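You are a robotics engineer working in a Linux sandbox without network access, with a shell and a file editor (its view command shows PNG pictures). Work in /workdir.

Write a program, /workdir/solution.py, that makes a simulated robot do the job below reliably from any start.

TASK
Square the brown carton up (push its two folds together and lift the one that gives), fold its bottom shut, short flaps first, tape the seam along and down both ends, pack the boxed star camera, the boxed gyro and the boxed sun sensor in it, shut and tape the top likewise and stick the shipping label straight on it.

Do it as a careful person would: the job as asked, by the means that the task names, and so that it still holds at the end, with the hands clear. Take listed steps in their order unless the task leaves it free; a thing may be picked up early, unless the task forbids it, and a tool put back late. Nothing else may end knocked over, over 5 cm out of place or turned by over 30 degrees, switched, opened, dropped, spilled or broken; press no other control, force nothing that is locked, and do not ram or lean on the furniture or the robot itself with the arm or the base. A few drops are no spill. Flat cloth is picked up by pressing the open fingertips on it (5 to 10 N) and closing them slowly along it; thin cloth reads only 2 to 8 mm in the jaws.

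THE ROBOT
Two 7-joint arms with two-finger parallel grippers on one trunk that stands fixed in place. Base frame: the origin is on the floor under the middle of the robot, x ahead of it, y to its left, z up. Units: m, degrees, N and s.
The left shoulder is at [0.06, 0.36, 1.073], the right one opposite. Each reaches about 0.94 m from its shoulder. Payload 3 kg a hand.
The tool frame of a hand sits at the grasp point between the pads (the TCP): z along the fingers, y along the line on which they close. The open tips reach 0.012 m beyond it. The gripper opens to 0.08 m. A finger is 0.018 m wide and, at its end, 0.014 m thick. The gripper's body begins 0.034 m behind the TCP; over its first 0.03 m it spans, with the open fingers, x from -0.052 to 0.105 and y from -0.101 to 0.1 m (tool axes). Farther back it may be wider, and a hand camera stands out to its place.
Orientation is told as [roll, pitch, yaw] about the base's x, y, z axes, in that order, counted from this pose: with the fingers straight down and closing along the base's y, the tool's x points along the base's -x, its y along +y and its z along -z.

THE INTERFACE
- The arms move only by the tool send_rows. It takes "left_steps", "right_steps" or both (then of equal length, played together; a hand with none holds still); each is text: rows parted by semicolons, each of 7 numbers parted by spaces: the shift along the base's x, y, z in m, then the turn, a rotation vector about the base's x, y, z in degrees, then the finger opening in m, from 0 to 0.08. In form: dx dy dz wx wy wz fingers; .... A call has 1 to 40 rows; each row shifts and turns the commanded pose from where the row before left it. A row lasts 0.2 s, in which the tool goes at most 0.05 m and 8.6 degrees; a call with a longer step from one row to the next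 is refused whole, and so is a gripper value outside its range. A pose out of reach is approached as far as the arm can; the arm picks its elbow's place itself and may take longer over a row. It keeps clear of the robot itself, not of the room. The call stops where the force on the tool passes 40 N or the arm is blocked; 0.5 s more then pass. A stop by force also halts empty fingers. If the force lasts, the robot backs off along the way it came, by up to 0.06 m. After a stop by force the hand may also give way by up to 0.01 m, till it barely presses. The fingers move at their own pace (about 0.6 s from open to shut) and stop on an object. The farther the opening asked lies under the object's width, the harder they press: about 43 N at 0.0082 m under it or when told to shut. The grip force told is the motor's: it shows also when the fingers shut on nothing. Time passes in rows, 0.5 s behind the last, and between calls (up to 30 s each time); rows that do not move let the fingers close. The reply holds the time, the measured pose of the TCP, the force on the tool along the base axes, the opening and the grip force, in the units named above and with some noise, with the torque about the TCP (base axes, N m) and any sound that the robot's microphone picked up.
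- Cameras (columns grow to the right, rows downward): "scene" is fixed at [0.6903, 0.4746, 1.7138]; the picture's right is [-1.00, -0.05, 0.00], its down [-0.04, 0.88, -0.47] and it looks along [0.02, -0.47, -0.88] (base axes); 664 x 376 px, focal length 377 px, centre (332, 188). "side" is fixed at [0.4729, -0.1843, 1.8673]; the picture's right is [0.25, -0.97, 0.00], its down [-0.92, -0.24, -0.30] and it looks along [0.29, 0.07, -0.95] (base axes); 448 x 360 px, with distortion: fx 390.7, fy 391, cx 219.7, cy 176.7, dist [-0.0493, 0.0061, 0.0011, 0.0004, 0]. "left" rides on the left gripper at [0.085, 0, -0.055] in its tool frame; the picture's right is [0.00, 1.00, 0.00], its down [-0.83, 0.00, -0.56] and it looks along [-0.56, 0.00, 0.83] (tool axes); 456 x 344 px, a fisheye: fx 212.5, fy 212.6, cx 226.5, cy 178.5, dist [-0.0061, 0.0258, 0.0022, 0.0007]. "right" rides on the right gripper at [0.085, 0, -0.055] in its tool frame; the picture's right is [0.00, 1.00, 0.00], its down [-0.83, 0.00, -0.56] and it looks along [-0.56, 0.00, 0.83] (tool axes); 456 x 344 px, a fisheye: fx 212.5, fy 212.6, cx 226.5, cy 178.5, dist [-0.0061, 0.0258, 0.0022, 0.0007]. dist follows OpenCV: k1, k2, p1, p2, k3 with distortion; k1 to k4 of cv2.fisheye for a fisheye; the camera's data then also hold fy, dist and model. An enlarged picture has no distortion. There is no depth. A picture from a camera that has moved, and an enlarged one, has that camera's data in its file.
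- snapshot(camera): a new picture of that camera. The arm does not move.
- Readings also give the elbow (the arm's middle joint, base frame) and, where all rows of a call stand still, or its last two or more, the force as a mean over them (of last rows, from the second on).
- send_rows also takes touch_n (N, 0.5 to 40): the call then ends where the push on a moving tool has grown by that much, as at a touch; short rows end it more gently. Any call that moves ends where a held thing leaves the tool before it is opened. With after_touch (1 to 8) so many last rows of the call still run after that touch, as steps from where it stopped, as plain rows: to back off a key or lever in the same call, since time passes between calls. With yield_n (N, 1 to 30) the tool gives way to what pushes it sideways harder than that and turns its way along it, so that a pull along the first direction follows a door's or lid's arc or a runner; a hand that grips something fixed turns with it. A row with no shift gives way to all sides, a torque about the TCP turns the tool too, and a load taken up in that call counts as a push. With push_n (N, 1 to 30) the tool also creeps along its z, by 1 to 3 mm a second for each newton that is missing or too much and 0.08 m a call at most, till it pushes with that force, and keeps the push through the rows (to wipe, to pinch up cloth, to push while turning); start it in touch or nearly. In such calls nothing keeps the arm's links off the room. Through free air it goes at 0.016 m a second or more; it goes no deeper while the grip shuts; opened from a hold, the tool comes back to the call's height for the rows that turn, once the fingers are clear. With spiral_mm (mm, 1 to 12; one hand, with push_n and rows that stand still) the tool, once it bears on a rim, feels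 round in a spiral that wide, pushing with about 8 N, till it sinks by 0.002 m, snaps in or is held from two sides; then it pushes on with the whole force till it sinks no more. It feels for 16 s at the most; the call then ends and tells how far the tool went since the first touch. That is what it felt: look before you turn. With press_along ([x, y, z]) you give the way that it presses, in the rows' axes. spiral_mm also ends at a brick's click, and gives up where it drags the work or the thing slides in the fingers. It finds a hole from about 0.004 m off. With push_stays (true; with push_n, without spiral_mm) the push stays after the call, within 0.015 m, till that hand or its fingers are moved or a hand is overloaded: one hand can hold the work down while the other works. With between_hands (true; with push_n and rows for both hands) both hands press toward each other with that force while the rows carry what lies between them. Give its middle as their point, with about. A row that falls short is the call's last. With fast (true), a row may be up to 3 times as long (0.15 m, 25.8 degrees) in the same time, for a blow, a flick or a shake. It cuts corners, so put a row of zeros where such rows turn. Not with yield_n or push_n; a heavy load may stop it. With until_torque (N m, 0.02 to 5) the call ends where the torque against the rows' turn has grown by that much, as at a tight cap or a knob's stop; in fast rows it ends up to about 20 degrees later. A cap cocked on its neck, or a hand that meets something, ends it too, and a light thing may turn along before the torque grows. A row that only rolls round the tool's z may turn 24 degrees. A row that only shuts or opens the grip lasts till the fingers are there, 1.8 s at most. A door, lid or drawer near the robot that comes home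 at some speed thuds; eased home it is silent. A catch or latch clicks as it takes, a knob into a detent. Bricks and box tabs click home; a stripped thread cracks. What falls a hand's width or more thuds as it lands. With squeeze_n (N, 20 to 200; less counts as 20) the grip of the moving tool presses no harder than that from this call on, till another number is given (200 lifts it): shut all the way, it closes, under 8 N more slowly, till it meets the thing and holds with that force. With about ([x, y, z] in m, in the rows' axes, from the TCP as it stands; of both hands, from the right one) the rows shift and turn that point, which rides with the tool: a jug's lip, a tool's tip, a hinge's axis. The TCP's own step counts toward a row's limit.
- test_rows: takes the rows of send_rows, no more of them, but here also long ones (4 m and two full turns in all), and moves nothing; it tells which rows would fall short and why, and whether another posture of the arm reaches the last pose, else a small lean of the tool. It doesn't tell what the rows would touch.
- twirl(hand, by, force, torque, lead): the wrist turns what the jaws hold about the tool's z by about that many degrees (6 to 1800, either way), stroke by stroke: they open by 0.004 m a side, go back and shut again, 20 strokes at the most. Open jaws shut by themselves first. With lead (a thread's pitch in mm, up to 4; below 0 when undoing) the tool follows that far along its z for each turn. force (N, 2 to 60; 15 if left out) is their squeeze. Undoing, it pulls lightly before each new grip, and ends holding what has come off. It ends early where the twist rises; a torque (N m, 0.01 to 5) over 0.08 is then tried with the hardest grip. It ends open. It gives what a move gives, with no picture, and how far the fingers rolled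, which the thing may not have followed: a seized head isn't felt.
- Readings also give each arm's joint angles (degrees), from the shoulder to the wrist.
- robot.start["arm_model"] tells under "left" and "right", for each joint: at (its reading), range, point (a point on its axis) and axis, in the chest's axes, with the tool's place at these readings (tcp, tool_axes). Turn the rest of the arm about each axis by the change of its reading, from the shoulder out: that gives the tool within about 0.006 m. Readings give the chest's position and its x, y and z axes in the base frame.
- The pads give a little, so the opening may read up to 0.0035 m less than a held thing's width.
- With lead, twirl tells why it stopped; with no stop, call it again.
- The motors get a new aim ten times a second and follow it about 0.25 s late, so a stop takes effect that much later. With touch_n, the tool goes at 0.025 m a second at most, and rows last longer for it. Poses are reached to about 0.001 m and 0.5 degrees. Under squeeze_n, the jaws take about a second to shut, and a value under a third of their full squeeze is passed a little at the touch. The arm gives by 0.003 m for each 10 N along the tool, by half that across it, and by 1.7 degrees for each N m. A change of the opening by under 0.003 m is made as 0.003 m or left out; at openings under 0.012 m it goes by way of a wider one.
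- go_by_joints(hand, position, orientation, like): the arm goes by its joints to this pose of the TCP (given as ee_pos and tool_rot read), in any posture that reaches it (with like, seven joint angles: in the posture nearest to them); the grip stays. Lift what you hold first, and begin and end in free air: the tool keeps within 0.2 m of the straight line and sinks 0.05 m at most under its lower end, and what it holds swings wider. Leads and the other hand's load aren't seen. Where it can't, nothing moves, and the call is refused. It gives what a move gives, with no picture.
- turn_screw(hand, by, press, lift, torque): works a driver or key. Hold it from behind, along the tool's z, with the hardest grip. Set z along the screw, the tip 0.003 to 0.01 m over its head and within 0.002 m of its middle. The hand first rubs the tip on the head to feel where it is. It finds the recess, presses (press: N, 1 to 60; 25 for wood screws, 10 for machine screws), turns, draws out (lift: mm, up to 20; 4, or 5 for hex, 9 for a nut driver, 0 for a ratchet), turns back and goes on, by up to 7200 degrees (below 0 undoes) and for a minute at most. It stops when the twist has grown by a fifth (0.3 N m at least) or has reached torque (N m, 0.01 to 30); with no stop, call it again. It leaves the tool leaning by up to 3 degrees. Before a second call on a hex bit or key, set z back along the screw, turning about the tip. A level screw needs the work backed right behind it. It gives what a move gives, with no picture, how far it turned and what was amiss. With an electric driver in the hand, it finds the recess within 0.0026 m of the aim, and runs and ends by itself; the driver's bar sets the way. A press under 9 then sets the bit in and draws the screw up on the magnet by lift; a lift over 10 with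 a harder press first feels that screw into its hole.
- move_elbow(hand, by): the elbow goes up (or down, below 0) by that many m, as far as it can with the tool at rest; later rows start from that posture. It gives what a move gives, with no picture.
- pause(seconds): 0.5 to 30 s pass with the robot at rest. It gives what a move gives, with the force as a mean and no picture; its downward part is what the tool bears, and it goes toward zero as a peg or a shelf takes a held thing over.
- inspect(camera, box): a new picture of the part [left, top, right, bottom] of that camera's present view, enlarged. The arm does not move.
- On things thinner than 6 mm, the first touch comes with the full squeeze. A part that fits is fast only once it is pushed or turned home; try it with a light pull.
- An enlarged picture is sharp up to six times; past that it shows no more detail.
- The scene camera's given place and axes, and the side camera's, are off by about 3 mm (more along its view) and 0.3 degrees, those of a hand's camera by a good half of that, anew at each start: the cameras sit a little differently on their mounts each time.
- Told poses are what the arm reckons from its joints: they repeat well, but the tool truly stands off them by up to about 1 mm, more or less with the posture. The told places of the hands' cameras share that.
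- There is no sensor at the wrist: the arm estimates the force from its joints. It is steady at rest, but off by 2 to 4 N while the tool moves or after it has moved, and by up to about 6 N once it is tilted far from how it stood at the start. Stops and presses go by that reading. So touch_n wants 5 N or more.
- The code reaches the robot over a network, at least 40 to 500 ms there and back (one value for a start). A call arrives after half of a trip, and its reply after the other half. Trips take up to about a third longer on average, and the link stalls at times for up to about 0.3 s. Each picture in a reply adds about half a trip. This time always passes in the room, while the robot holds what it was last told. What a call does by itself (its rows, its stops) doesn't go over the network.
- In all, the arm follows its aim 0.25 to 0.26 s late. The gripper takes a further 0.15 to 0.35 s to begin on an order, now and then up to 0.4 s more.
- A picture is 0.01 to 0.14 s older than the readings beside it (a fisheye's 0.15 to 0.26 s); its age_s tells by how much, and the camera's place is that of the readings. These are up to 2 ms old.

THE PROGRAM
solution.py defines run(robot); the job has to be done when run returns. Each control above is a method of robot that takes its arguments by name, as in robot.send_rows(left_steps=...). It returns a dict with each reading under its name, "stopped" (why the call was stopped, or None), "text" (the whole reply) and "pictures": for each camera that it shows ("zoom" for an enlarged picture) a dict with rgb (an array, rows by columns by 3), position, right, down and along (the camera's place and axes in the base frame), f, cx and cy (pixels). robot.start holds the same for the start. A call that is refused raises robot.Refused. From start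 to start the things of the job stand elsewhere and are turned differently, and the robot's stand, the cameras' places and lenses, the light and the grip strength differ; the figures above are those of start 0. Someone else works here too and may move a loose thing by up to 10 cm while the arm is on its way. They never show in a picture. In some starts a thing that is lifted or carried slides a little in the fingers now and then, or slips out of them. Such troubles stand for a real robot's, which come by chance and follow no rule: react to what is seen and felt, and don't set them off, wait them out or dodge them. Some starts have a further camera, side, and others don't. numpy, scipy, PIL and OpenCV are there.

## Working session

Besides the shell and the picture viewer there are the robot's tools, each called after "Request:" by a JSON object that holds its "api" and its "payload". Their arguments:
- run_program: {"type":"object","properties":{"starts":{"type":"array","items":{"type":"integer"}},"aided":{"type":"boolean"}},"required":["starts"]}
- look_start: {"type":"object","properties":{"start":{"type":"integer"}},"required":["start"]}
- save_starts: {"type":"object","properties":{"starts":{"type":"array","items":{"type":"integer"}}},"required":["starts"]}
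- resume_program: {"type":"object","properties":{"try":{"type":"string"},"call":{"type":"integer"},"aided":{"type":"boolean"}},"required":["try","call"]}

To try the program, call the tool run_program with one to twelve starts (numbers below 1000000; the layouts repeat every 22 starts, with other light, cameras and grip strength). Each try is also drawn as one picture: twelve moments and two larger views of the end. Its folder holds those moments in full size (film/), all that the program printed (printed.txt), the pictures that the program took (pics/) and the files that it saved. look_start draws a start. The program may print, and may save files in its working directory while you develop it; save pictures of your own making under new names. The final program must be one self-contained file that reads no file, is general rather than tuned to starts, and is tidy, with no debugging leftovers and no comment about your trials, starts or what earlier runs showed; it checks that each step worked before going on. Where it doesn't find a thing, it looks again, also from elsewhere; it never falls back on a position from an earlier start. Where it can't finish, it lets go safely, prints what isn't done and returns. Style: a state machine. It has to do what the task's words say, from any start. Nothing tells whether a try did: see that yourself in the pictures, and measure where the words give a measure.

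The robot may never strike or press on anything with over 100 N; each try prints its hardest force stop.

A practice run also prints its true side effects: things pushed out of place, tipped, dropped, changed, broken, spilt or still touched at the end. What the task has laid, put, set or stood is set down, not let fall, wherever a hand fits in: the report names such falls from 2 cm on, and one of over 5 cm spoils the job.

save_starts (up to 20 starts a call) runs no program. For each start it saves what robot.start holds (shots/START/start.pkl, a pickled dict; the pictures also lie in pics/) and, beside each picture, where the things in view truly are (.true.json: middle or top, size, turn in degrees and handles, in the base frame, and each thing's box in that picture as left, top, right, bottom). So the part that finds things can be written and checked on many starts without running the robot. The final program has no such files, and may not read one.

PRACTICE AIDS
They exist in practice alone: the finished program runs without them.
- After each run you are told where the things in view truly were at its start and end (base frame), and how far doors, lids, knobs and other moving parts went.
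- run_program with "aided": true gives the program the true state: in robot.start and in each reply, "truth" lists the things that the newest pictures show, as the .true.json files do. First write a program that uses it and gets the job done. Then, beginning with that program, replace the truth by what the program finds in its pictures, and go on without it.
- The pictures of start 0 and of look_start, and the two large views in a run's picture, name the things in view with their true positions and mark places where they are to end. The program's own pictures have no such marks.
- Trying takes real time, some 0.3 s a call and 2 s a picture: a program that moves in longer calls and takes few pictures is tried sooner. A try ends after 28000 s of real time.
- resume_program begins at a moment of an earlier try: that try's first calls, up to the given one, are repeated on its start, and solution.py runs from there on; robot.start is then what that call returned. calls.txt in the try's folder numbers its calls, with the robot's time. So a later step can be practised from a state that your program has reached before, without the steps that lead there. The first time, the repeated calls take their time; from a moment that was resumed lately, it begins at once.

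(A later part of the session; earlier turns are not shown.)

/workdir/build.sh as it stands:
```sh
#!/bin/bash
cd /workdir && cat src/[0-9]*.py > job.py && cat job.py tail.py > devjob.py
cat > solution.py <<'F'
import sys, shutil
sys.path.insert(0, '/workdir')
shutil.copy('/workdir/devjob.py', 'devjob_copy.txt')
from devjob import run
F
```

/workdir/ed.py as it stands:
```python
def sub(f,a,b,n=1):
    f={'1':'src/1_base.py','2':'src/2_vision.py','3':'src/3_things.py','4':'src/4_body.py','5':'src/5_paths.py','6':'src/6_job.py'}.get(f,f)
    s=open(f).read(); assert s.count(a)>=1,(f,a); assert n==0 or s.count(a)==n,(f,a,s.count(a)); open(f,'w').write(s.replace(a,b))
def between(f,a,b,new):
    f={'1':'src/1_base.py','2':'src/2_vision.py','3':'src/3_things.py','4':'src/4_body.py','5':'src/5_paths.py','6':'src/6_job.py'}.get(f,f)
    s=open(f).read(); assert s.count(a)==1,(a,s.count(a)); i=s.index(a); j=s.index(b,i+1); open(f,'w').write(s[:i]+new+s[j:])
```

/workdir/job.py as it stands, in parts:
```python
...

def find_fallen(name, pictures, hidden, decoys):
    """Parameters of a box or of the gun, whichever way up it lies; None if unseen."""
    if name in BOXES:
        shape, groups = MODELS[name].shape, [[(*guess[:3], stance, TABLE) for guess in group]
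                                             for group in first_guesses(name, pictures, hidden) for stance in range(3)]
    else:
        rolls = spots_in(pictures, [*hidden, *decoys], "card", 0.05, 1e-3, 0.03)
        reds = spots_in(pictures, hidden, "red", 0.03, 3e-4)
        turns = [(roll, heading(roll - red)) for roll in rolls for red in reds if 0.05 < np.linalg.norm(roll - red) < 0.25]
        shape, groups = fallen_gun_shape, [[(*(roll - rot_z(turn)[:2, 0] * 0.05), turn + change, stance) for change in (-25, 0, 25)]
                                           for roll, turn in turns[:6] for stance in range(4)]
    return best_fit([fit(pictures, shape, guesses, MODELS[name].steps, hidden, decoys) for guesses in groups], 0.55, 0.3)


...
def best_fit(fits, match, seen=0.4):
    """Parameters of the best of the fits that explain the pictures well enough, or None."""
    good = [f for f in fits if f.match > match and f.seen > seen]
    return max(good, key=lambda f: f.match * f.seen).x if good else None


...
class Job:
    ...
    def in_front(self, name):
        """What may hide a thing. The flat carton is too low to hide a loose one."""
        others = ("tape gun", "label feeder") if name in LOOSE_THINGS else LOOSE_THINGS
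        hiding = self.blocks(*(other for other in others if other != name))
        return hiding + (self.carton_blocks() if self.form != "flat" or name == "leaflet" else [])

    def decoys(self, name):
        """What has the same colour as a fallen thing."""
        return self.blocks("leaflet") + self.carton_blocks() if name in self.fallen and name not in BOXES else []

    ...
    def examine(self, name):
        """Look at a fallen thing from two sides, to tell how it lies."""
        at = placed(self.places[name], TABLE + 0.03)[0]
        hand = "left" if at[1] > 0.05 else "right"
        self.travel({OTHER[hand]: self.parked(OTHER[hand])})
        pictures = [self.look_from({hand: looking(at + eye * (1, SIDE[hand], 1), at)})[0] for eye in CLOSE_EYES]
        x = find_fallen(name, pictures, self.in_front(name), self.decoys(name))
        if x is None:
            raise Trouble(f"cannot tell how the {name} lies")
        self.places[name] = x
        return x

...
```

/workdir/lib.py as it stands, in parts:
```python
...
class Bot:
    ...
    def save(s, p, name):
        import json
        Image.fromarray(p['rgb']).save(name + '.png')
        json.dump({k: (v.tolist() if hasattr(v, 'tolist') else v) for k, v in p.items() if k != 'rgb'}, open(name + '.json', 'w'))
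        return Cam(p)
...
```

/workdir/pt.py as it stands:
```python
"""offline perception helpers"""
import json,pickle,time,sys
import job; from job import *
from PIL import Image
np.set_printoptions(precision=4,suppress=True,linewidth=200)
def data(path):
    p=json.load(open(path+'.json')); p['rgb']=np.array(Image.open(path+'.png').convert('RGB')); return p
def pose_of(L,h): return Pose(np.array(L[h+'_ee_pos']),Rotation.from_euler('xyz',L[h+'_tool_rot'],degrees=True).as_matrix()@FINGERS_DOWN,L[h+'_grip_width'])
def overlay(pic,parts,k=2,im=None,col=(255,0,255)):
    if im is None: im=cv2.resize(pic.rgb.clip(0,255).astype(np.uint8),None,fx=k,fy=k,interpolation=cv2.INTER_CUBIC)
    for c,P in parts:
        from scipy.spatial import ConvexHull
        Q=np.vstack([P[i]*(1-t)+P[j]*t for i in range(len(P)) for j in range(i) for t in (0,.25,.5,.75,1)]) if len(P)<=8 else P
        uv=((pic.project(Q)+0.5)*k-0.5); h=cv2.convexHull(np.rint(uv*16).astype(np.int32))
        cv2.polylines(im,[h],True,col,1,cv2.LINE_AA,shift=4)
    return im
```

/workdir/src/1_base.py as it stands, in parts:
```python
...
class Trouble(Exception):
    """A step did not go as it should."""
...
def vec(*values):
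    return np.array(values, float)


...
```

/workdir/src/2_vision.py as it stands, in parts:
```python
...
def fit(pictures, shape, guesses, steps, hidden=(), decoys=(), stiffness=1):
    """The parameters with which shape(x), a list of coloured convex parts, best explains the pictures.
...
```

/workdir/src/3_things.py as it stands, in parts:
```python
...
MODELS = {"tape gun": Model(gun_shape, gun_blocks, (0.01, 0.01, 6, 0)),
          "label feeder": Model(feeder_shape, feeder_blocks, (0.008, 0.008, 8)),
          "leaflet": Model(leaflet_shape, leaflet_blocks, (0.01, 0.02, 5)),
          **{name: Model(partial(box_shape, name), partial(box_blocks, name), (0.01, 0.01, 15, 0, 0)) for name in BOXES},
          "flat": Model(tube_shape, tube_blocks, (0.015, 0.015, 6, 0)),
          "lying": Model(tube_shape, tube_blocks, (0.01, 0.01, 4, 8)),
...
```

```bash
cd /workdir && cat src/2_vision.py; ls runs/060_start6/pics | head -20
```

```text
# ---------------------------------------------------------------- seeing

def ramp(x, middle, width):
    return np.clip((x - middle) / width + 0.5, 0, 1)


class Picture:
    """One picture of a hand camera, with a map from 0 to 1 for each colour of interest."""

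    def __init__(self, data, hidden, white=None):
        self.rgb = cv2.GaussianBlur(np.asarray(data["rgb"], np.float32), (0, 0), 0.6)
        self.eye = np.array(data["position"], float)
        self.axes = nearest_rotation(np.column_stack([data["right"], data["down"], data["along"]]))
        self.focal, self.centre = vec(data["f"], data.get("fy", data["f"])), vec(data["cx"], data["cy"])
        self.fisheye = data.get("model") == "fisheye"
        self.dist = np.array(data["dist"], float) if data.get("dist") is not None else np.zeros(5)
        self.hidden = hidden
        self.white = self.table_colour() if white is None else white
        self.maps = self.colour_maps()

    def project(self, points):
        """Pixel places of points, with the pixels' middles at whole numbers."""
        x, y, z = np.moveaxis((points - self.eye) @ self.axes, -1, 0)
        k, r = self.dist, np.hypot(x, y) + 1e-12
        if self.fisheye:
            t = np.arctan2(r, z)
            scale = t * (1 + k[0] * t ** 2 + k[1] * t ** 4 + k[2] * t ** 6 + k[3] * t ** 8) / r
        else:
            z = z.clip(1e-3)
            scale = (1 + k[0] * (r / z) ** 2 + k[1] * (r / z) ** 4) / z
        return np.stack([x * scale, y * scale], -1) * self.focal + self.centre - 0.5

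    def sample(self, image, points):
        """The image's values at a grid of points, zero outside the picture."""
        uv = self.project(points).astype(np.float32)
        return cv2.remap(image, uv[..., 0], uv[..., 1], cv2.INTER_LINEAR)

    def table_colour(self):
        colours = self.sample(self.rgb, table_grid(0.55, 0.88, -0.55, 0.55, 0.01)).reshape(-1, 3)
        plain = (colours.max(1) > 60) & (colours.min(1) > 0.7 * colours.max(1))
        return np.median(colours[plain], axis=0)

    def colour_maps(self):
        r, g, b = np.moveaxis((self.rgb + 2) / (self.white + 2), -1, 0)
        greenness, warmth = (2 * g - r - b) / (r + g + b), (r - b) / (r + b)
        lit = (self.rgb.max(2) > 12).astype(np.float32)
        maps = {"red": ramp(-greenness, 0.135, 0.1) * (warmth > 0.08),
                "green": ramp(greenness, 0.11, 0.08) * (g > r) * (g > b),
                "yellow": ramp(greenness, 0.075, 0.05) * (r >= g) * (warmth > 0.12),
                "blue": ramp(-warmth, 0.21, 0.1) * (b > g)}
        vivid = cv2.dilate(np.max(list(maps.values()), axis=0).astype(np.float32), np.ones((3, 3)))
        maps["card"] = ramp(warmth, 0.12, 0.08) * (1 - vivid)
        maps["dark"] = ramp(-(r + g + b) / 3, -0.62, 0.2) * ramp(-warmth, -0.03, 0.06) * (1 - vivid)
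        maps["paper"] = 1 - ramp(warmth, 0.11, 0.08) * (1 - maps["red"])
        maps = {name: (m * lit).astype(np.float32) for name, m in maps.items()}
        for name in ("green", "yellow", "blue"):
            maps[name] = filled(maps[name])
        maps["vivid"] = np.max([maps[name] for name in ("red", "green", "yellow", "blue")], axis=0)
        maps["lit"], maps["warmth"] = cv2.erode(lit, np.ones((5, 5))), warmth.astype(np.float32)
        return maps

    def spots(self, colour, height, least_area, most_area=1.0, hidden=()):
        """Places of the colour's patches over the table, taken to lie at this height, the largest first."""
        step = 0.004
        grid = table_grid(0.46, 1.1, -0.72, 0.66, step) + UP * height
        patches = (self.sample(self.maps[colour], grid) > 0.5) & ~hits(self.eye, grid, [*self.hidden, *hidden])
        _, _, stats, middles = cv2.connectedComponentsWithStats(patches.astype(np.uint8))
        areas = stats[1:, cv2.CC_STAT_AREA] * step ** 2
        return [grid[int(middles[1 + i, 1]), int(middles[1 + i, 0]), :2] for i in np.argsort(-areas)
                if least_area <= areas[i] <= most_area]


def table_grid(x0, x1, y0, y1, step):
    x, y = np.meshgrid(np.arange(x0, x1, step), np.arange(y0, y1, step))
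    return np.stack([x, y, np.full_like(x, TABLE)], -1)


def filled(colour_map):
    """The map with each patch filled out to its convex outline, so that a box's white sticker counts too."""
    patches = cv2.morphologyEx((colour_map > 0.5).astype(np.uint8), cv2.MORPH_CLOSE, np.ones((3, 3)))
    inside = np.zeros_like(patches)
    for outline in cv2.findContours(patches, cv2.RETR_EXTERNAL, cv2.CHAIN_APPROX_SIMPLE)[0]:
        cv2.fillConvexPoly(inside, cv2.convexHull(outline), 1)
    return np.maximum(colour_map, cv2.erode(inside, np.ones((3, 3))))


def hits(eye, points, blocks, margin=0.003):
    """Whether the rays from the eye through the points meet any of the blocks."""
    hit = np.zeros(points.shape[:-1], bool)
    rays = (points - eye).astype(np.float32)
    for b in blocks:
        origin, per = (eye - b.centre) @ b.R, 1 / (rays @ b.R.astype(np.float32) + 1e-9)
        middle, span = -origin.astype(np.float32) * per, (b.half + margin).astype(np.float32) * np.abs(per)
        enter, leave = middle - span, middle + span
        enter = np.maximum(np.maximum(enter[..., 0], enter[..., 1]), enter[..., 2])
        hit |= np.minimum(np.minimum(leave[..., 0], leave[..., 1]), leave[..., 2]) > np.maximum(enter, 0)
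    return hit


class Solid(list):
    """Parts of a thing that may be seen from any side, and so are painted from the farthest to the nearest."""


class Window:
    """The part of a picture round a thing, as a pinhole view that scores outlines drawn into it.

    A pixel scores +1 for a colour that it has, -1 for one that it lacks, and 0 where something else is in the way.
    """

    SIZE = 240

    def __init__(self, picture, middle, radius, colours, hidden, decoys):
        distance = np.linalg.norm(middle - picture.eye)
        self.eye, self.axes = picture.eye, axes_from((middle - picture.eye) / distance, picture.axes[:, 1] + 1e-3)
        reach = min(radius / np.sqrt(max(distance ** 2 - radius ** 2, 1e-6)), 1.5)
        self.focal = self.SIZE / 2 / reach
        self.pixel = distance / self.focal
        u, v = np.meshgrid(*[np.arange(self.SIZE) - self.SIZE / 2] * 2)
        points = self.eye + np.stack([u, v, np.full_like(u, self.focal)], -1) @ self.axes.T * self.pixel

        def covered(blocks):
            coarse = hits(self.eye, points[::2, ::2], blocks).astype(np.uint8)
            return cv2.resize(cv2.dilate(coarse, np.ones((2, 2))), u.shape, interpolation=cv2.INTER_NEAREST) > 0

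        known = (picture.sample(picture.maps["lit"], points) > 0.9) & ~covered(picture.hidden + hidden)
        vivid, decoy = picture.sample(picture.maps["vivid"], points), covered(decoys)
        self.scores = {}
        for colour in colours:
            has = picture.sample(picture.maps[colour], points)
            score = (2 * has - 1) * known * (1 - (vivid - has).clip(0))
            score[decoy] = score[decoy].clip(None, 0)
            self.scores[colour] = cv2.GaussianBlur(score.astype(np.float32), (0, 0), 1.0)

    def masks(self, parts):
        """Where each colour shows when the convex parts are painted in their order."""
        if isinstance(parts, Solid):
            parts = sorted(parts, key=lambda part: -np.linalg.norm(part[1].mean(0) - self.eye))
        seen = (np.vstack([points for _, points in parts]) - self.eye) @ self.axes
        uv = (seen[:, :2] / seen[:, 2:].clip(0.01) * self.focal + self.SIZE / 2).clip(-2000, 2000)
        uv, first = np.rint(uv * 16).astype(np.int32), 0
        canvas, numbers = np.zeros((self.SIZE, self.SIZE), np.uint8), {c: i + 1 for i, c in enumerate(self.scores)}
        for colour, points in parts:
            cv2.fillConvexPoly(canvas, cv2.convexHull(uv[first:first + len(points)]), numbers.get(colour, 0), shift=4)
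            first += len(points)
        return {colour: canvas == number for colour, number in numbers.items()}

    def score(self, parts):
        return sum(self.scores[c][mask].sum() for c, mask in self.masks(parts).items()) * self.pixel ** 2

    def agreement(self, parts):
        """Areas that agree with the outline, that disagree in and just round it, and of the whole outline."""
        right = wrong = whole = 0
        for colour, mask in self.masks(parts).items():
            score = self.scores[colour]
            around = (cv2.dilate(mask.astype(np.uint8), np.ones((21, 21))) > 0) & ~mask
            right += score[mask].clip(0).sum()
            wrong += score[around].clip(0).sum() - score[mask].clip(None, 0).sum()
            whole += mask.sum()
        return vec(right, wrong, whole) * self.pixel ** 2


Fit = namedtuple("Fit", "x match seen")


def climb(value, x, steps, halvings):
    """Pattern search for the greatest value near x."""
    x, steps = np.array(x, float), np.array(steps, float)
    best = value(x)
    for _ in range(halvings):
        for _ in range(12):
            before = x
            for move in np.diag(steps)[steps > 0]:
                for trial in (x + move, x - move):
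                    if (v := value(trial)) > best:
                        x, best = trial, v
                        break
            if x is before:
                break
            if (v := value(2 * x - before)) > best:
                x, best = 2 * x - before, v
        steps = steps / 2
    return best, x


def fit(pictures, shape, guesses, steps, hidden=(), decoys=(), stiffness=1):
    """The parameters with which shape(x), a list of coloured convex parts, best explains the pictures.

    The stiffer a parameter, the more evidence it takes to move it from the first guess.
    """
    def windows(xs, margin):
        parts = [part for x in xs for part in shape(x)]
        points = np.vstack([p for _, p in parts])
        middle = (points.min(0) + points.max(0)) / 2
        radius = np.linalg.norm(points - middle, axis=1).max() + margin
        colours = sorted({c for c, _ in parts if c})
        return [Window(p, middle, radius, colours, list(hidden), list(decoys)) for p in pictures]

    def valuer(views, guess):
        expected = np.where(np.greater(stiffness, 1), guesses[0], guess)

        def value(x):
            parts = shape(x)
            return sum(w.score(parts) for w in views) - 3e-6 * (np.abs(x - expected) * stiffness / steps.clip(1e-9)).sum()
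        return value

    guesses, steps = np.array(guesses, float), np.array(steps, float)
    views = windows(guesses, 0.04)
    x = max((climb(valuer(views, g), g, steps, 3) for g in guesses), key=lambda found: found[0])[1]
    views = windows([x], 0.015)
    x = climb(valuer(views, x), x, steps / 4, 5)[1]
    areas = np.array([w.agreement(shape(x)) for w in views])
    right, wrong, _ = areas.sum(0)
    return Fit(x, right / (right + wrong + 1e-9), (areas[:, 0] / (areas[:, 2] + 1e-9)).max())


class Outline:
    """The edge of a held thing's colour as the hand's camera saw it at the grip, to tell how it has slipped since."""

    STEPS = vec(0.004, 0.004, 4)
    STIFFNESS = vec(0.17, 0.17, 0.03)

    def __init__(self, picture, pose, colour, part):
        self.colour = colour
        self.tool = Pose((pose.p - picture.eye) @ picture.axes, picture.axes.T @ pose.R, 0)
        points = skin([part._replace(half=part.half + 0.003)], 0.0015)
        depths = self.depths(picture, self.edges(picture), points)
        on_edge = np.abs(depths) < 0.8
        self.points, self.gripped = (points[on_edge] - pose.p) @ pose.R, depths[on_edge]

    def edges(self, picture):
        """How many pixels deep each pixel lies in the colour, below zero outside it."""
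        inside = (picture.maps[self.colour] > 0.5).astype(np.uint8)
        return cv2.distanceTransform(inside, cv2.DIST_L2, 5) - cv2.distanceTransform(1 - inside, cv2.DIST_L2, 5)

    @staticmethod
    def depths(picture, edges, points):
        lit, depths = (picture.sample(image, points[None])[0] for image in (picture.maps["lit"], edges))
        return np.where((lit > 0.99) & ~hits(picture.eye, points, picture.hidden, 0.002), depths, np.nan)

    def slip(self, picture):
        """The thing's shift along the tool's x and z and its turn between the pads; None if it is not seen there."""
        edges = self.edges(picture)
        pose = Pose(picture.eye + picture.axes @ self.tool.p, picture.axes @ self.tool.R, 0)

        def value(slip):
            held = slipped(pose, slip)
            errors = self.depths(picture, edges, held.p + self.points @ held.R.T) - self.gripped
            return -np.nan_to_num(np.log1p(errors ** 2), nan=1.5).mean() - np.abs(slip / self.STEPS) @ self.STIFFNESS

        guesses = itertools.product((0,), (0, -0.006, 0.006), (0, -6, 6, -15, 15))
        best, slip = max((climb(value, guess, self.STEPS, 6) for guess in guesses), key=lambda found: found[0])
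        return slip if best > -2.4 else None
236_right.json
236_right.png
242_left.json
242_left.png
243_right.json
243_right.png
245_left.json
245_left.png
246_right.json
246_right.png
249_left.json
249_left.png
251_left.json
251_left.png
262_left.json
262_left.png
265_left.json
265_left.png
266_right.json
266_right.png
```

```bash
cd /workdir && ls runs/060_start6/pics | wc -l; python3 -c "
from PIL import Image
a=[Image.open(f'runs/060_start6/pics/{n}_left.png') for n in (249,251)]
im=Image.new('RGB',(912,344)); im.paste(a[0],(0,0)); im.paste(a[1],(456,0)); im.save('v/a.png')"; cat src/5_paths.py
```

```text
74


# ---------------------------------------------------------------- how the hands work the carton

WORK_X = 0.66
PACKING_PLACE = vec(0.625, 0, 0)
TAPE_X, TAPE_TURN = 0.643, 72
SHUT = 0.0075
FLOOR = TABLE + 0.005
LABEL_PLACE = vec(-0.03, 0.01, 0)
GUN_GRIP = vec(-0.037, -0.0165, 0.029)
HANDLE_END, GUN_NOSE = vec(-0.132, -0.0165, 0.029), vec(0.15, -0.0165, 0)
GUN_ROLLER = vec(-0.1795, -0.0335, 0)
GUN_POSTURE, TAPE_POSTURE = vec(-22, 45, 32, 82, -27, 63, 15), vec(-37, 64, 54, 79, 55, 53, 92)
PINCH_SWING, PINCH_TO_CREASE = 32, 0.024
PINCH_POSTURE = vec(-20, 50, 30, 100, -125, 50, 20)

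Packing = namedtuple("Packing", "long_grip lean overhang across floor")
PACKING = {"gyro": Packing(False, 28, 0.025, 0.012, 0.0), "sun sensor": Packing(True, 28, 0.0, -0.037, 0.0),
           "star camera": Packing(False, 12, 0.008, 0.02, BOXES["gyro"].size[2])}


def touching(point, normal, R, grip, finger=0):
    """Pose in which the fingertips, or only the one on the given side, touch a face at this point."""
    tip = point + normal * (0.009 * abs(normal @ R[:, 0]) + 0.007 * abs(finger * normal @ R[:, 1]))
    return Pose(tip - R @ vec(0, finger * (grip / 2 + 0.007), 0.012), R, grip)


def back_at(point, R, grip, depth=0.012):
    """Pose with the fingers' side that faces away from the camera at the point."""
    return Pose(point - R @ vec(-0.009, 0, depth), R, grip)


Squaring = namedtuple("Squaring", "opening roll left_tilt right_tilt squeeze lift slid")
SLIDING = [Squaring(2, 0, -22, 22, -0.008, 0, 0), Squaring(2, 0, -22, 22, 0.002, 0, 0), Squaring(2, 0, -22, 22, 0.002, 0, 1),
           Squaring(2, 0, -22, 22, -0.004, 0, 1), Squaring(2, 0, 10, 10, -0.004, 0, 1), Squaring(2, 0, 10, 10, 0.01, 0, 1)]
OPENING = [Squaring(*stage, 1) for stage in (
    (2, 0, 10, 10, 0.01, 0), (10, 0, 10, 10, 0.01, 0), (30, 0, 10, 15, 0.005, 0), (55, 2, 14, 20, 0.002, 0),
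    (90, 15, 28, 20, 0, 0.005), (115, 32, 33, 13, 0, 0.01), (134, 48, 36, 3, 0, 0.01))]
EASING = OPENING[-1:] + [Squaring(*stage, 1) for stage in (
    (115, 30, 35, 13, 0, 0.003), (100, 14, 36, 20, 0, 0), (90, 8, 33, 20, 0, 0), (85, 8, 30, 20, -0.02, 0))]


def squaring_step(x, work_y, stage):
    """The hands on the two folds of the carton that lay at x: it slides, opens, and rolls over its right edge."""
    origin, M = placed(x[:3] + (vec(WORK_X, work_y, 0) - x[:3]) * stage.slid)
    left = M[:, 1]
    edge = origin + left * (0.1 * sin(stage.roll) ** 2 - HALF_LENGTH) + UP * (CARD + stage.lift)
    low = edge + 2 * HALF_LENGTH * (left * cos(stage.roll) + UP * sin(stage.roll))
    rise = stage.opening - stage.roll
    high = edge + 2 * HALF_WIDTH * (UP * sin(rise) - left * cos(rise)) + UP * CARD
    push = unit(high - low) * stage.squeeze
    return {"left": back_at(low + push, leaning(left, -stage.left_tilt), 0.04),
            "right": back_at(high - push, leaning(-left, stage.right_tilt), 0.04, 0.004)}


def squaring_steps(x, work_y, stages, parts=4):
    return [squaring_step(x, work_y, Squaring(*between))
            for a, b in zip(stages, stages[1:]) for between in np.linspace(a, b, parts + 1)[1:]]


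Tipping = namedtuple("Tipping", "half start end turn roll height")


def tipping(form, x, work_y):
    """How both hands, pressing on two walls, turn the carton that is in this form a quarter away from the robot."""
    if form == "lying":
        ring = tube_ring(x)
        return Tipping(HALF_LENGTH + CARD, ring.mean(0), vec(WORK_X, work_y, TABLE + 0.1255), x[2], 35, TABLE + 0.16)
    if form == "bottom":
        return Tipping(HALF_WIDTH + CARD, placed(x, TABLE + 0.126)[0], vec(WORK_X + 0.01, work_y, TABLE + 0.1135),
                       x[2] - 90, 30, TABLE + 0.185)
    origin, M = placed(x, TABLE + 0.1135)
    return Tipping(HALF_WIDTH + CARD, origin - M[:, 0] * 0.025, vec(WORK_X + 0.01, work_y, TABLE + 0.079), x[2], 35,
                   TABLE + 0.175)


def tipping_step(tip, share, gap, height=None, lift=0.0):
    middle = tip.start + (tip.end - tip.start) * share
    middle[2] = (height or middle[2]) + lift
    M = rot_z(tip.turn * (1 - share)) @ rot_y(90 * share - tip.roll)
    return {hand: back_at(middle + M[:, 1] * side * (tip.half + gap), M @ leaning(LEFT * side, -45), 0.03)
            for hand, side in SIDE.items()}


def short_flap_step(rim, M, angle, radius, tilt, gap=0.0):
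    """Each hand's inner finger on the outside of a short flap that leans in by the angle."""
    step = {}
    for hand, side in SIDE.items():
        out = M[:, 1] * side
        normal = out * cos(angle) + UP * sin(angle)
        point = rim + out * HALF_LENGTH + (UP * cos(angle) - out * sin(angle)) * radius + normal * (CARD + gap)
        step[hand] = touching(point, normal, axes_from(-UP * cos(tilt) - out * sin(tilt), M[:, 1]), OPEN, -side)
    return step


def long_flap_step(rim, M, angle, radius, tilt, gap=0.0, inside=False):
    """Each hand's fingertips on the outside or the inside of a long flap that leans in by the angle."""
    step = {}
    for hand, side in SIDE.items():
        out = M[:, 0] * side
        normal = (out * cos(angle) + UP * sin(angle)) * (-1 if inside else 1)
        point = rim + UP * 0.004 + out * HALF_WIDTH + (UP * cos(angle) - out * sin(angle)) * radius
        point += normal * (gap if inside else gap + CARD)
        step[hand] = touching(point, normal, leaning(out, -tilt), 0.06 if inside else OPEN)
    return step


def shutting(top, M, angle, press=0.0):
    """One fingertip on each long flap near the seam's end, following their arcs so as not to shove the carton."""
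    radius, seam = 0.05, M[:, 1]
    up = radius * cos(angle) + CARD * (sin(angle) - 1) - press
    opening = 2 * (HALF_WIDTH - radius * sin(angle) + CARD * cos(angle))
    return touching(top + seam * 0.075 + UP * up, UP, leaning(seam, -30), min(opening, OPEN))


def flap_pinch(rim, turn, short, angle, grip, back=0.0):
    """The fingers astride the middle of the short flap on the seam's positive end, or of the negative long flap."""
    out = rot_z(turn) @ (LEFT if short else -AHEAD)
    hinge = rim + (out * HALF_LENGTH if short else out * HALF_WIDTH + UP * 0.004)
    along, normal = UP * cos(angle) - out * sin(angle), out * cos(angle) + UP * sin(angle)
    return Pose(hinge + normal * CARD / 2 + along * (0.065 + back), axes_from(-along, -normal if short else normal), grip)


def gun_grip(x, grip):
    origin, M = placed(x)
    return Pose(origin + M @ GUN_GRIP, leaning(-M[:, 0]), grip)


def taping_pose(top, M, along, up, angle):
    """The gun's roller at this place on the seam's plane, with the gun's nose swung forward by the angle."""
    nose, side = M[:, 1] * sin(angle) - UP * cos(angle), -M[:, 1] * cos(angle) - UP * sin(angle)
    R = np.column_stack([-nose, side, np.cross(-nose, side)])
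    return Pose(top + M[:, 1] * along + UP * up - R @ GUN_ROLLER, R, 0.0)


def box_grip(name, x, toward, lean, overhang, grip):
    """The fingers on a box's sides near its top, with its middle behind them by the overhang."""
    return Pose(placed(x, x[4] + box_size(name, x)[2] - 0.006)[0] + toward * overhang, leaning(toward, lean), grip)


class BoxGrip(namedtuple("BoxGrip", "hand turn lean overhang roll")):
    """A way to hold a box: the hand's turn against the box's length, its lean, and its place along the box.

    A hand that is rolled toward one finger reaches farther.
    """

    def width(self, name, x):
        return box_size(name, x)[0 if self.turn % 180 else 1]

    def pose(self, name, x):
        toward, opening = rot_z(x[2] + self.turn)[:, 0], min(self.width(name, x) + 0.022, OPEN)
        return rolled(box_grip(name, x, toward, self.lean, self.overhang, opening), self.roll)

    def way(self, name, x):
        """The poses on the way down to the box. Where it barely fits, one finger goes first and nudges it."""
        pose = self.pose(name, x)
        if pose.grip - self.width(name, x) > 0.008:
            return [shifted(pose, UP * 0.045), pose]
        across = pose.R[:, 1]
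        first = shifted(rolled(pose, 11), UP * 0.018 - across * 0.003)
        return [shifted(first, UP * 0.03 - across * 0.005), shifted(first, across * -0.005), shifted(first, across * 0.005),
                shifted(pose, UP * 0.01 + across * 0.005), shifted(pose, across * 0.0025)]

    def unease(self, name, x):
        return abs(self.lean) / 30 + abs(self.overhang) * 40 + abs(self.roll) / 7 + 3 * (self.width(name, x) > 0.072)


def rolled(pose, angle):
    """The pose tipped so that the finger on the positive side is the higher one."""
    return Pose(pose.p, Rotation.from_rotvec(np.cross(pose.R[:, 1], UP) * angle, degrees=True).as_matrix() @ pose.R, pose.grip)


def packing_grips(name):
    way = PACKING[name]
    return [BoxGrip(hand, turn + 90 * way.long_grip, way.lean, way.overhang, 0) for hand in HANDS for turn in (0, 180)]


def moving_grips(name, x):
    length, width, _ = box_size(name, x)
    spans = {0: length, 180: length, **({90: width, 270: width} if length < OPEN else {})}
    return [BoxGrip(hand, turn, lean, side * (span / 2 - 0.012), roll) for hand in HANDS for turn, span in spans.items()
            for lean in range(-50, 51, 10) for side in (-1, 0, 1) for roll in ((0,) if turn % 180 or lean else (0, -15, 15))]


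def tumbling_grips(name, x):
    """Grips on a top edge of a box that is on its side or end, each with what it becomes once the box is tipped on.

    A box goes from its side to its end, and from its end to lying flat.
    """
    length, width, height = box_size(name, x)
    turns, span = ((0, 180), length) if x[3] == ON_SIDE else ((90, 270), width)
    return {BoxGrip(hand, turn, lean, side * (0.006 - span / 2), 0): BoxGrip(hand, 0, lean - 90 * side, side * (height / 2 - 0.006), 0)
            for hand in HANDS for turn in turns for side, lean in ((1, 55), (-1, -35))}


def gun_top(x):
    """The middle of the roll's upper face, or the highest point of its rim."""
    origin, M = gun_frame(x)
    return origin + M @ (GUN_HUB + UP * 0.028) + UP * (0.054 if x[3] >= ON_ROLL else 0.028)


def toppled(x):
    """Where a gun that stands on edge will lie once it has fallen on its side plate."""
    origin, M = gun_frame(x)
    return vec(*(x[:2] - M[:2, 2] * 0.075), heading(M[:, 0] - M[:, 2] * M[2, 0]), FLAT)


def handle_end(x, side, lean):
    """The fingers on the end of the gun's handle, with the camera toward its nose if the side is positive."""
    origin, M = gun_frame(x)
    return Pose(origin + M @ HANDLE_END - UP * 0.004, leaning(M[:, 0] * side, lean), 0.05)


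def laying_down(x, side, slope):
    """The fingers on the handle's end of a gun that slopes down to its nose, and will lie flat at x."""
    origin, M = gun_frame(x)
    nose = origin + M @ (GUN_NOSE + AHEAD * slope / 4000)
    return Pose(nose + M @ rot_y(slope) @ (HANDLE_END - GUN_NOSE), leaning(M[:, 0] * side, side * 0.6 * slope), 0.0)


def pinching(tip, ahead, pitch, grip):
    """The fingers one above the other with their tips at this place, in a plane that slopes down ahead by the pitch.

    They come from the side within that plane, which keeps the wrist bent.
    """
    R = axes_from(ahead * cos(pitch) - UP * sin(pitch), UP) @ rot_y(PINCH_SWING)
    return Pose(tip - R[:, 2] * 0.012, R, grip)


def peeling(feeder, back, up, grip, pitch=36):
    """The fingers at the label's end that stands out from the feeder."""
    middle, M = placed(feeder, FEEDER_TOP)
    return pinching(middle - M[:, 0] * (0.019 + back) + UP * up, M[:, 0], pitch, grip)


def laying(x, slope, pitch, up=0.0, grip=0.0, back=0.0):
    """The hand that holds the label's near end while the rest slopes down to where it will lie at x."""
    middle, M = placed(x, LABEL_HEIGHT + up)
    ahead = M[:, 0]
    crease = middle + (ahead * 1.5 + (UP * sin(slope) - ahead * cos(slope)) * 2) * LABEL_THIRD
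    return pinching(crease + (UP * sin(pitch) - ahead * cos(pitch)) * (PINCH_TO_CREASE + back), ahead, pitch, grip)


def held_label_shape(pose, x):
    """The label's two free thirds. x: its slip in the fingers, and how far each third bends up from their plane."""
    held = slipped(pose, x[:3])
    across, up, ahead = (held.R @ rot_y(-PINCH_SWING)).T
    edge = held.p + held.R[:, 2] * 0.012 + ahead * PINCH_TO_CREASE + np.outer((-1, 1), across * LABEL_HALF_WIDTH)
    parts = []
    for bend in x[3:]:
        before, edge = edge, edge + (ahead * cos(bend) + up * sin(bend)) * LABEL_THIRD
        parts.append(("paper", np.vstack([before, edge])))
    return parts


def pressing(x, along, up, lean=0):
    """Both fingertips over the label that lies at x."""
    middle, M = placed(x, LABEL_HEIGHT + up)
    return touching(middle + M[:, 0] * along, UP, leaning(M[:, 0], lean), 0.03)


def low_points(steps):
    points = hand_points([pose for step in steps for pose in step.values()])
    return points[points[:, 2] < TABLE + 0.11]


def tipping_room(form, x):
    tip = tipping(form, x, x[1])
    return np.vstack([low_points([tipping_step(tip, share, gap) for share in (0, 1) for gap in (0, 0.02)]), turning_room(x)])


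def squaring_room(work_y):
    """Points that the hands and the carton pass close over the table while it is squared up at this place."""
    x = vec(WORK_X, work_y, 0, 2)
    return np.vstack([low_points(squaring_steps(x, work_y, SLIDING[2:] + OPENING + EASING, 1)), skin(tube_blocks(x)),
                      tipping_room("lying", x + (0, 0, 0, 80))])


def upending_room(upend_y):
    return tipping_room("on end", vec(WORK_X, upend_y, 0))


def turning_room(x):
    return np.vstack([placed(x)[0] + CIRCLE * radius + UP * 0.03 for radius in (0.03, 0.06, 0.09, 0.12, 0.145)])


def sliding_room(x, work_y):
    carton = [tube_blocks(x + (vec(WORK_X, work_y, 0, x[3]) - x) * share)[0] for share in (0, 0.5)]
    return np.vstack([low_points(squaring_steps(x, work_y, SLIDING[:3], 3) + [squaring_step(x, work_y, SLIDING[0])]),
                      skin(carton)])
```

View /workdir/v/a.png

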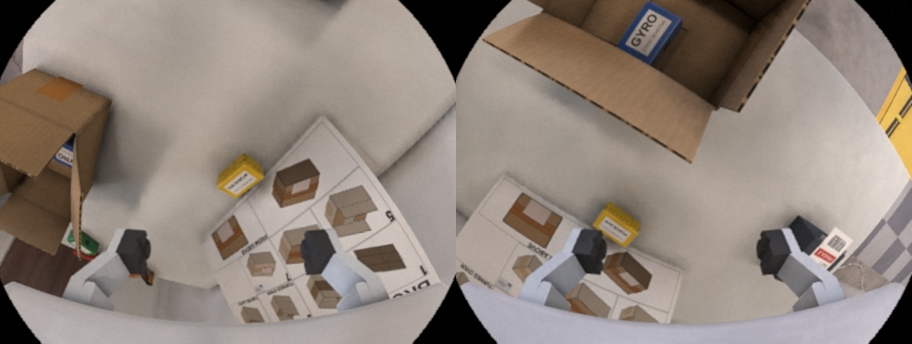

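```bash
cd /workdir && grep -n "^TABLE\|^OPEN\|^UP" src/1_base.py; python3 - <<'E'
from ed import *
sub('3','''def find_fallen(name, pictures, hidden, decoys):
    """Parameters of a box or of the gun, whichever way up it lies; None if unseen."""''','''def find_fallen(name, pictures, hidden, decoys, near=None):
    """Parameters of a box or of the gun, whichever way up it lies, near a place or anywhere; None if unseen."""''')
sub('3','''    return best_fit([fit(pictures, shape, guesses, MODELS[name].steps, hidden, decoys) for guesses in groups], 0.55, 0.3)''',
'''    groups = [guesses for guesses in groups if near is None or np.linalg.norm(guesses[0][:2] - near[:2]) < 0.15]
    return best_fit([fit(pictures, shape, guesses, MODELS[name].steps, hidden, decoys) for guesses in groups], 0.55, 0.3)''')
sub('3','''    """Parameters of the best of the fits that explain the pictures well enough, or None."""
    good = [f for f in fits if f.match > match and f.seen > seen]''','''    """Parameters of the best of the fits that lie on the table and explain the pictures well enough, or None."""
    good = [f for f in fits if f.x[0] > TABLE_FRONT and f.match > match and f.seen > seen]''')
sub('6','''find_fallen(name, pictures, self.in_front(name), self.decoys(name))
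        if x is None:
            raise Trouble(f"cannot tell''','''find_fallen(name, pictures, self.in_front(name), self.decoys(name), self.places[name])
        if x is None:
            raise Trouble(f"cannot tell''')
sub('5','vec(-37, 64, 54, 79, 55, 53, 92)','vec(-50, 55, 63, 95, 61, 47, 66)')
E
sed -n 1,40p src/1_base.py; grep -n "find_fallen\|def find" mock.py
```

```text
15:TABLE = 0.74
20:OPEN = 0.08
"""Squares up the brown carton, tapes its bottom, packs the three boxed instruments, tapes its top and labels it.

Everything is found with the two hand cameras, by fitting models of the things to their coloured outlines.
The job is a state machine (class Job): each state looks, acts, checks its result and names the next state.
Lengths are in metres and angles in degrees, in the base frame unless stated otherwise.
"""
import itertools
from collections import Counter, defaultdict, namedtuple
from functools import partial

import cv2
import numpy as np
from scipy.spatial.transform import Rotation

TABLE = 0.74
AHEAD, LEFT, UP = np.eye(3)
HANDS = ("left", "right")
SIDE = {"left": 1, "right": -1}
OTHER = {"left": "right", "right": "left"}
OPEN = 0.08


class Trouble(Exception):
    """A step did not go as it should."""


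# ---------------------------------------------------------------- geometry

Pose = namedtuple("Pose", "p R grip")
Block = namedtuple("Block", "centre R half")
FINGERS_DOWN = np.diag([-1.0, 1.0, -1.0])
CORNERS = np.array(list(itertools.product((-1.0, 1.0), repeat=3)))


def vec(*values):
    return np.array(values, float)


def sin(angle):
    return np.sin(np.radians(angle))
```

```bash
cd /workdir && python3 - <<'E'
from ed import *
sub('1','TABLE = 0.74\n','TABLE, TABLE_FRONT = 0.74, 0.52\n')
E
./build.sh; cat mall.sh; grep -n "find" mock.py | head
```

```text
./build.sh; (python3 mock.py 0 1 2 3 4 5 6 7 8 9 10 > m1.txt 2>&1 &  python3 mock.py 11 12 13 14 15 16 17 18 19 20 21 > m2.txt 2>&1; wait); cat m1.txt m2.txt | cut -c1-330
1:"""kinematic mock: runs the job with ideal perception, to find bugs and reach problems"""
```

Request:
{"api": "resume_program", "payload": {"try": "056_start6", "call": 197, "aided": true}}

```text
start 6: the program ran to its end; ended at 561 s after 120 calls; force stops 0; side effects: none; picture: runs/061_start6/film.png
truly, at the start (base frame, m): brown carton middle [0.737, 0.115, 0.742], turned -90.0 degrees; boxed star camera middle [0.68, -0.398, 0.761], turned 142.0 degrees; brown carton inside top [0.692, 0.115, 0.818], turned -90.0 degrees; boxed gyro middle [0.656, 0.356, 0.76], turned -163.0 degrees; boxed sun sensor middle [0.916, 0.161, 0.756], turned 80.0 degrees; shipping label middle [0.792, 0.43, 0.815], turned -90.0 degrees; label feeder middle [0.818, 0.43, 0.777], turned -90.0 degrees; brown carton right bottom flap middle [0.652, -0.07, 0.744], turned to -0.0 degrees (shut 90.0, open 0.0); brown carton left bottom flap middle [0.652, 0.15, 0.748], turned to 0.0 degrees (shut 90.0, open 0.0); brown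 carton back bottom flap middle [0.648, -0.035, 0.751], turned to 0.0 degrees (shut 90.0, open 0.0); red tape gun middle [0.751, -0.248, 0.769], turned 5.0 degrees; brown carton right wall middle [0.737, -0.07, 0.744], turned to 2.0 degrees (shut 90.0, open 0.0); brown carton back wall middle [0.737, -0.035, 0.751], turned to 178.0 degrees (shut 90.0, open 0.0); brown carton left wall middle [0.737, 0.15, 0.748], turned to 2.0 degrees (shut 90.0, open 0.0); brown carton front bottom flap middle [0.648, 0.115, 0.742], turned to 0.0 degrees (shut 90.0, open 0.0); brown carton back top flap middle [0.826, -0.035, 0.751], turned to 0.0 degrees (shut 90.0, open 0.0)
truly, at the end (base frame, m): brown carton middle [0.546, -0.001, 0.792], turned 88.0 degrees; boxed star camera middle [0.68, -0.398, 0.761], turned 142.0 degrees; brown carton inside top [0.623, -0.004, 0.748], turned 88.0 degrees; boxed gyro middle [0.66, -0.003, 0.764], turned 178.0 degrees; boxed sun sensor middle [0.946, 0.085, 0.756], turned 80.0 degrees; shipping label middle [0.792, 0.43, 0.815], turned -90.0 degrees; brown carton left top flap middle [0.618, -0.113, 0.877], turned to 0.0 degrees (shut 90.0, open 0.0); brown carton right top flap middle [0.627, 0.11, 0.877], turned to 1.4 degrees (shut 90.0, open 0.0); label feeder middle [0.818, 0.43, 0.777], turned -90.0 degrees; red tape gun middle [0.802, -0.457, 0.769], turned 0.0 degrees; brown carton left wall middle [0.618, -0.113, 0.792], turned to 87.4 degrees (shut 90.0, open 0.0); brown carton right wall middle [0.627, 0.111, 0.792], turned to 87.4 degrees (shut 90.0, open 0.0)
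truly, parts that move: brown carton right bottom flap turns from 90 (shut) to 0 (open) degrees: -0 at the start, -0 to 89.9 on the way, 89.9 at the end; brown carton left bottom flap turns from 90 (shut) to 0 (open) degrees: 0 at the start, 0 to 89.9 on the way, 89.9 at the end; brown carton back bottom flap turns from 90 (shut) to 0 (open) degrees: 0 at the start, 0 to 90.1 on the way, 90.1 at the end; brown carton right wall turns from 90 (shut) to 0 (open) degrees: 2 at the start, 2 to 87.4 on the way, 87.4 at the end; brown carton back wall turns from 90 (shut) to 0 (open) degrees: 178 at the start, 92.6 to 178 on the way, 92.6 at the end; brown carton left wall turns from 90 (shut) to 0 (open) degrees: 2 at the start, 2 to 87.4 on the way, 87.4 at the end; brown carton front bottom flap turns from 90 (shut) to 0 (open) degrees: 0 at the start, 0 to 90.2 on the way, 90.2 at the end; brown carton back top flap turns from 90 (shut) to 0 (open) degrees: 0 at the start, -34.2 to 0 on the way, -34.2 at the end
last state pack t=561
pack: the sun sensor is out of reach
pack: the sun sensor is out of reach
pack: the sun sensor is out of reach
pack: the sun sensor is out of reach
pack: the sun sensor is out of reach
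pack: the sun sensor is out of reach
pack: the sun sensor is out of reach
Not done: sun sensor, star camera, top, label
```

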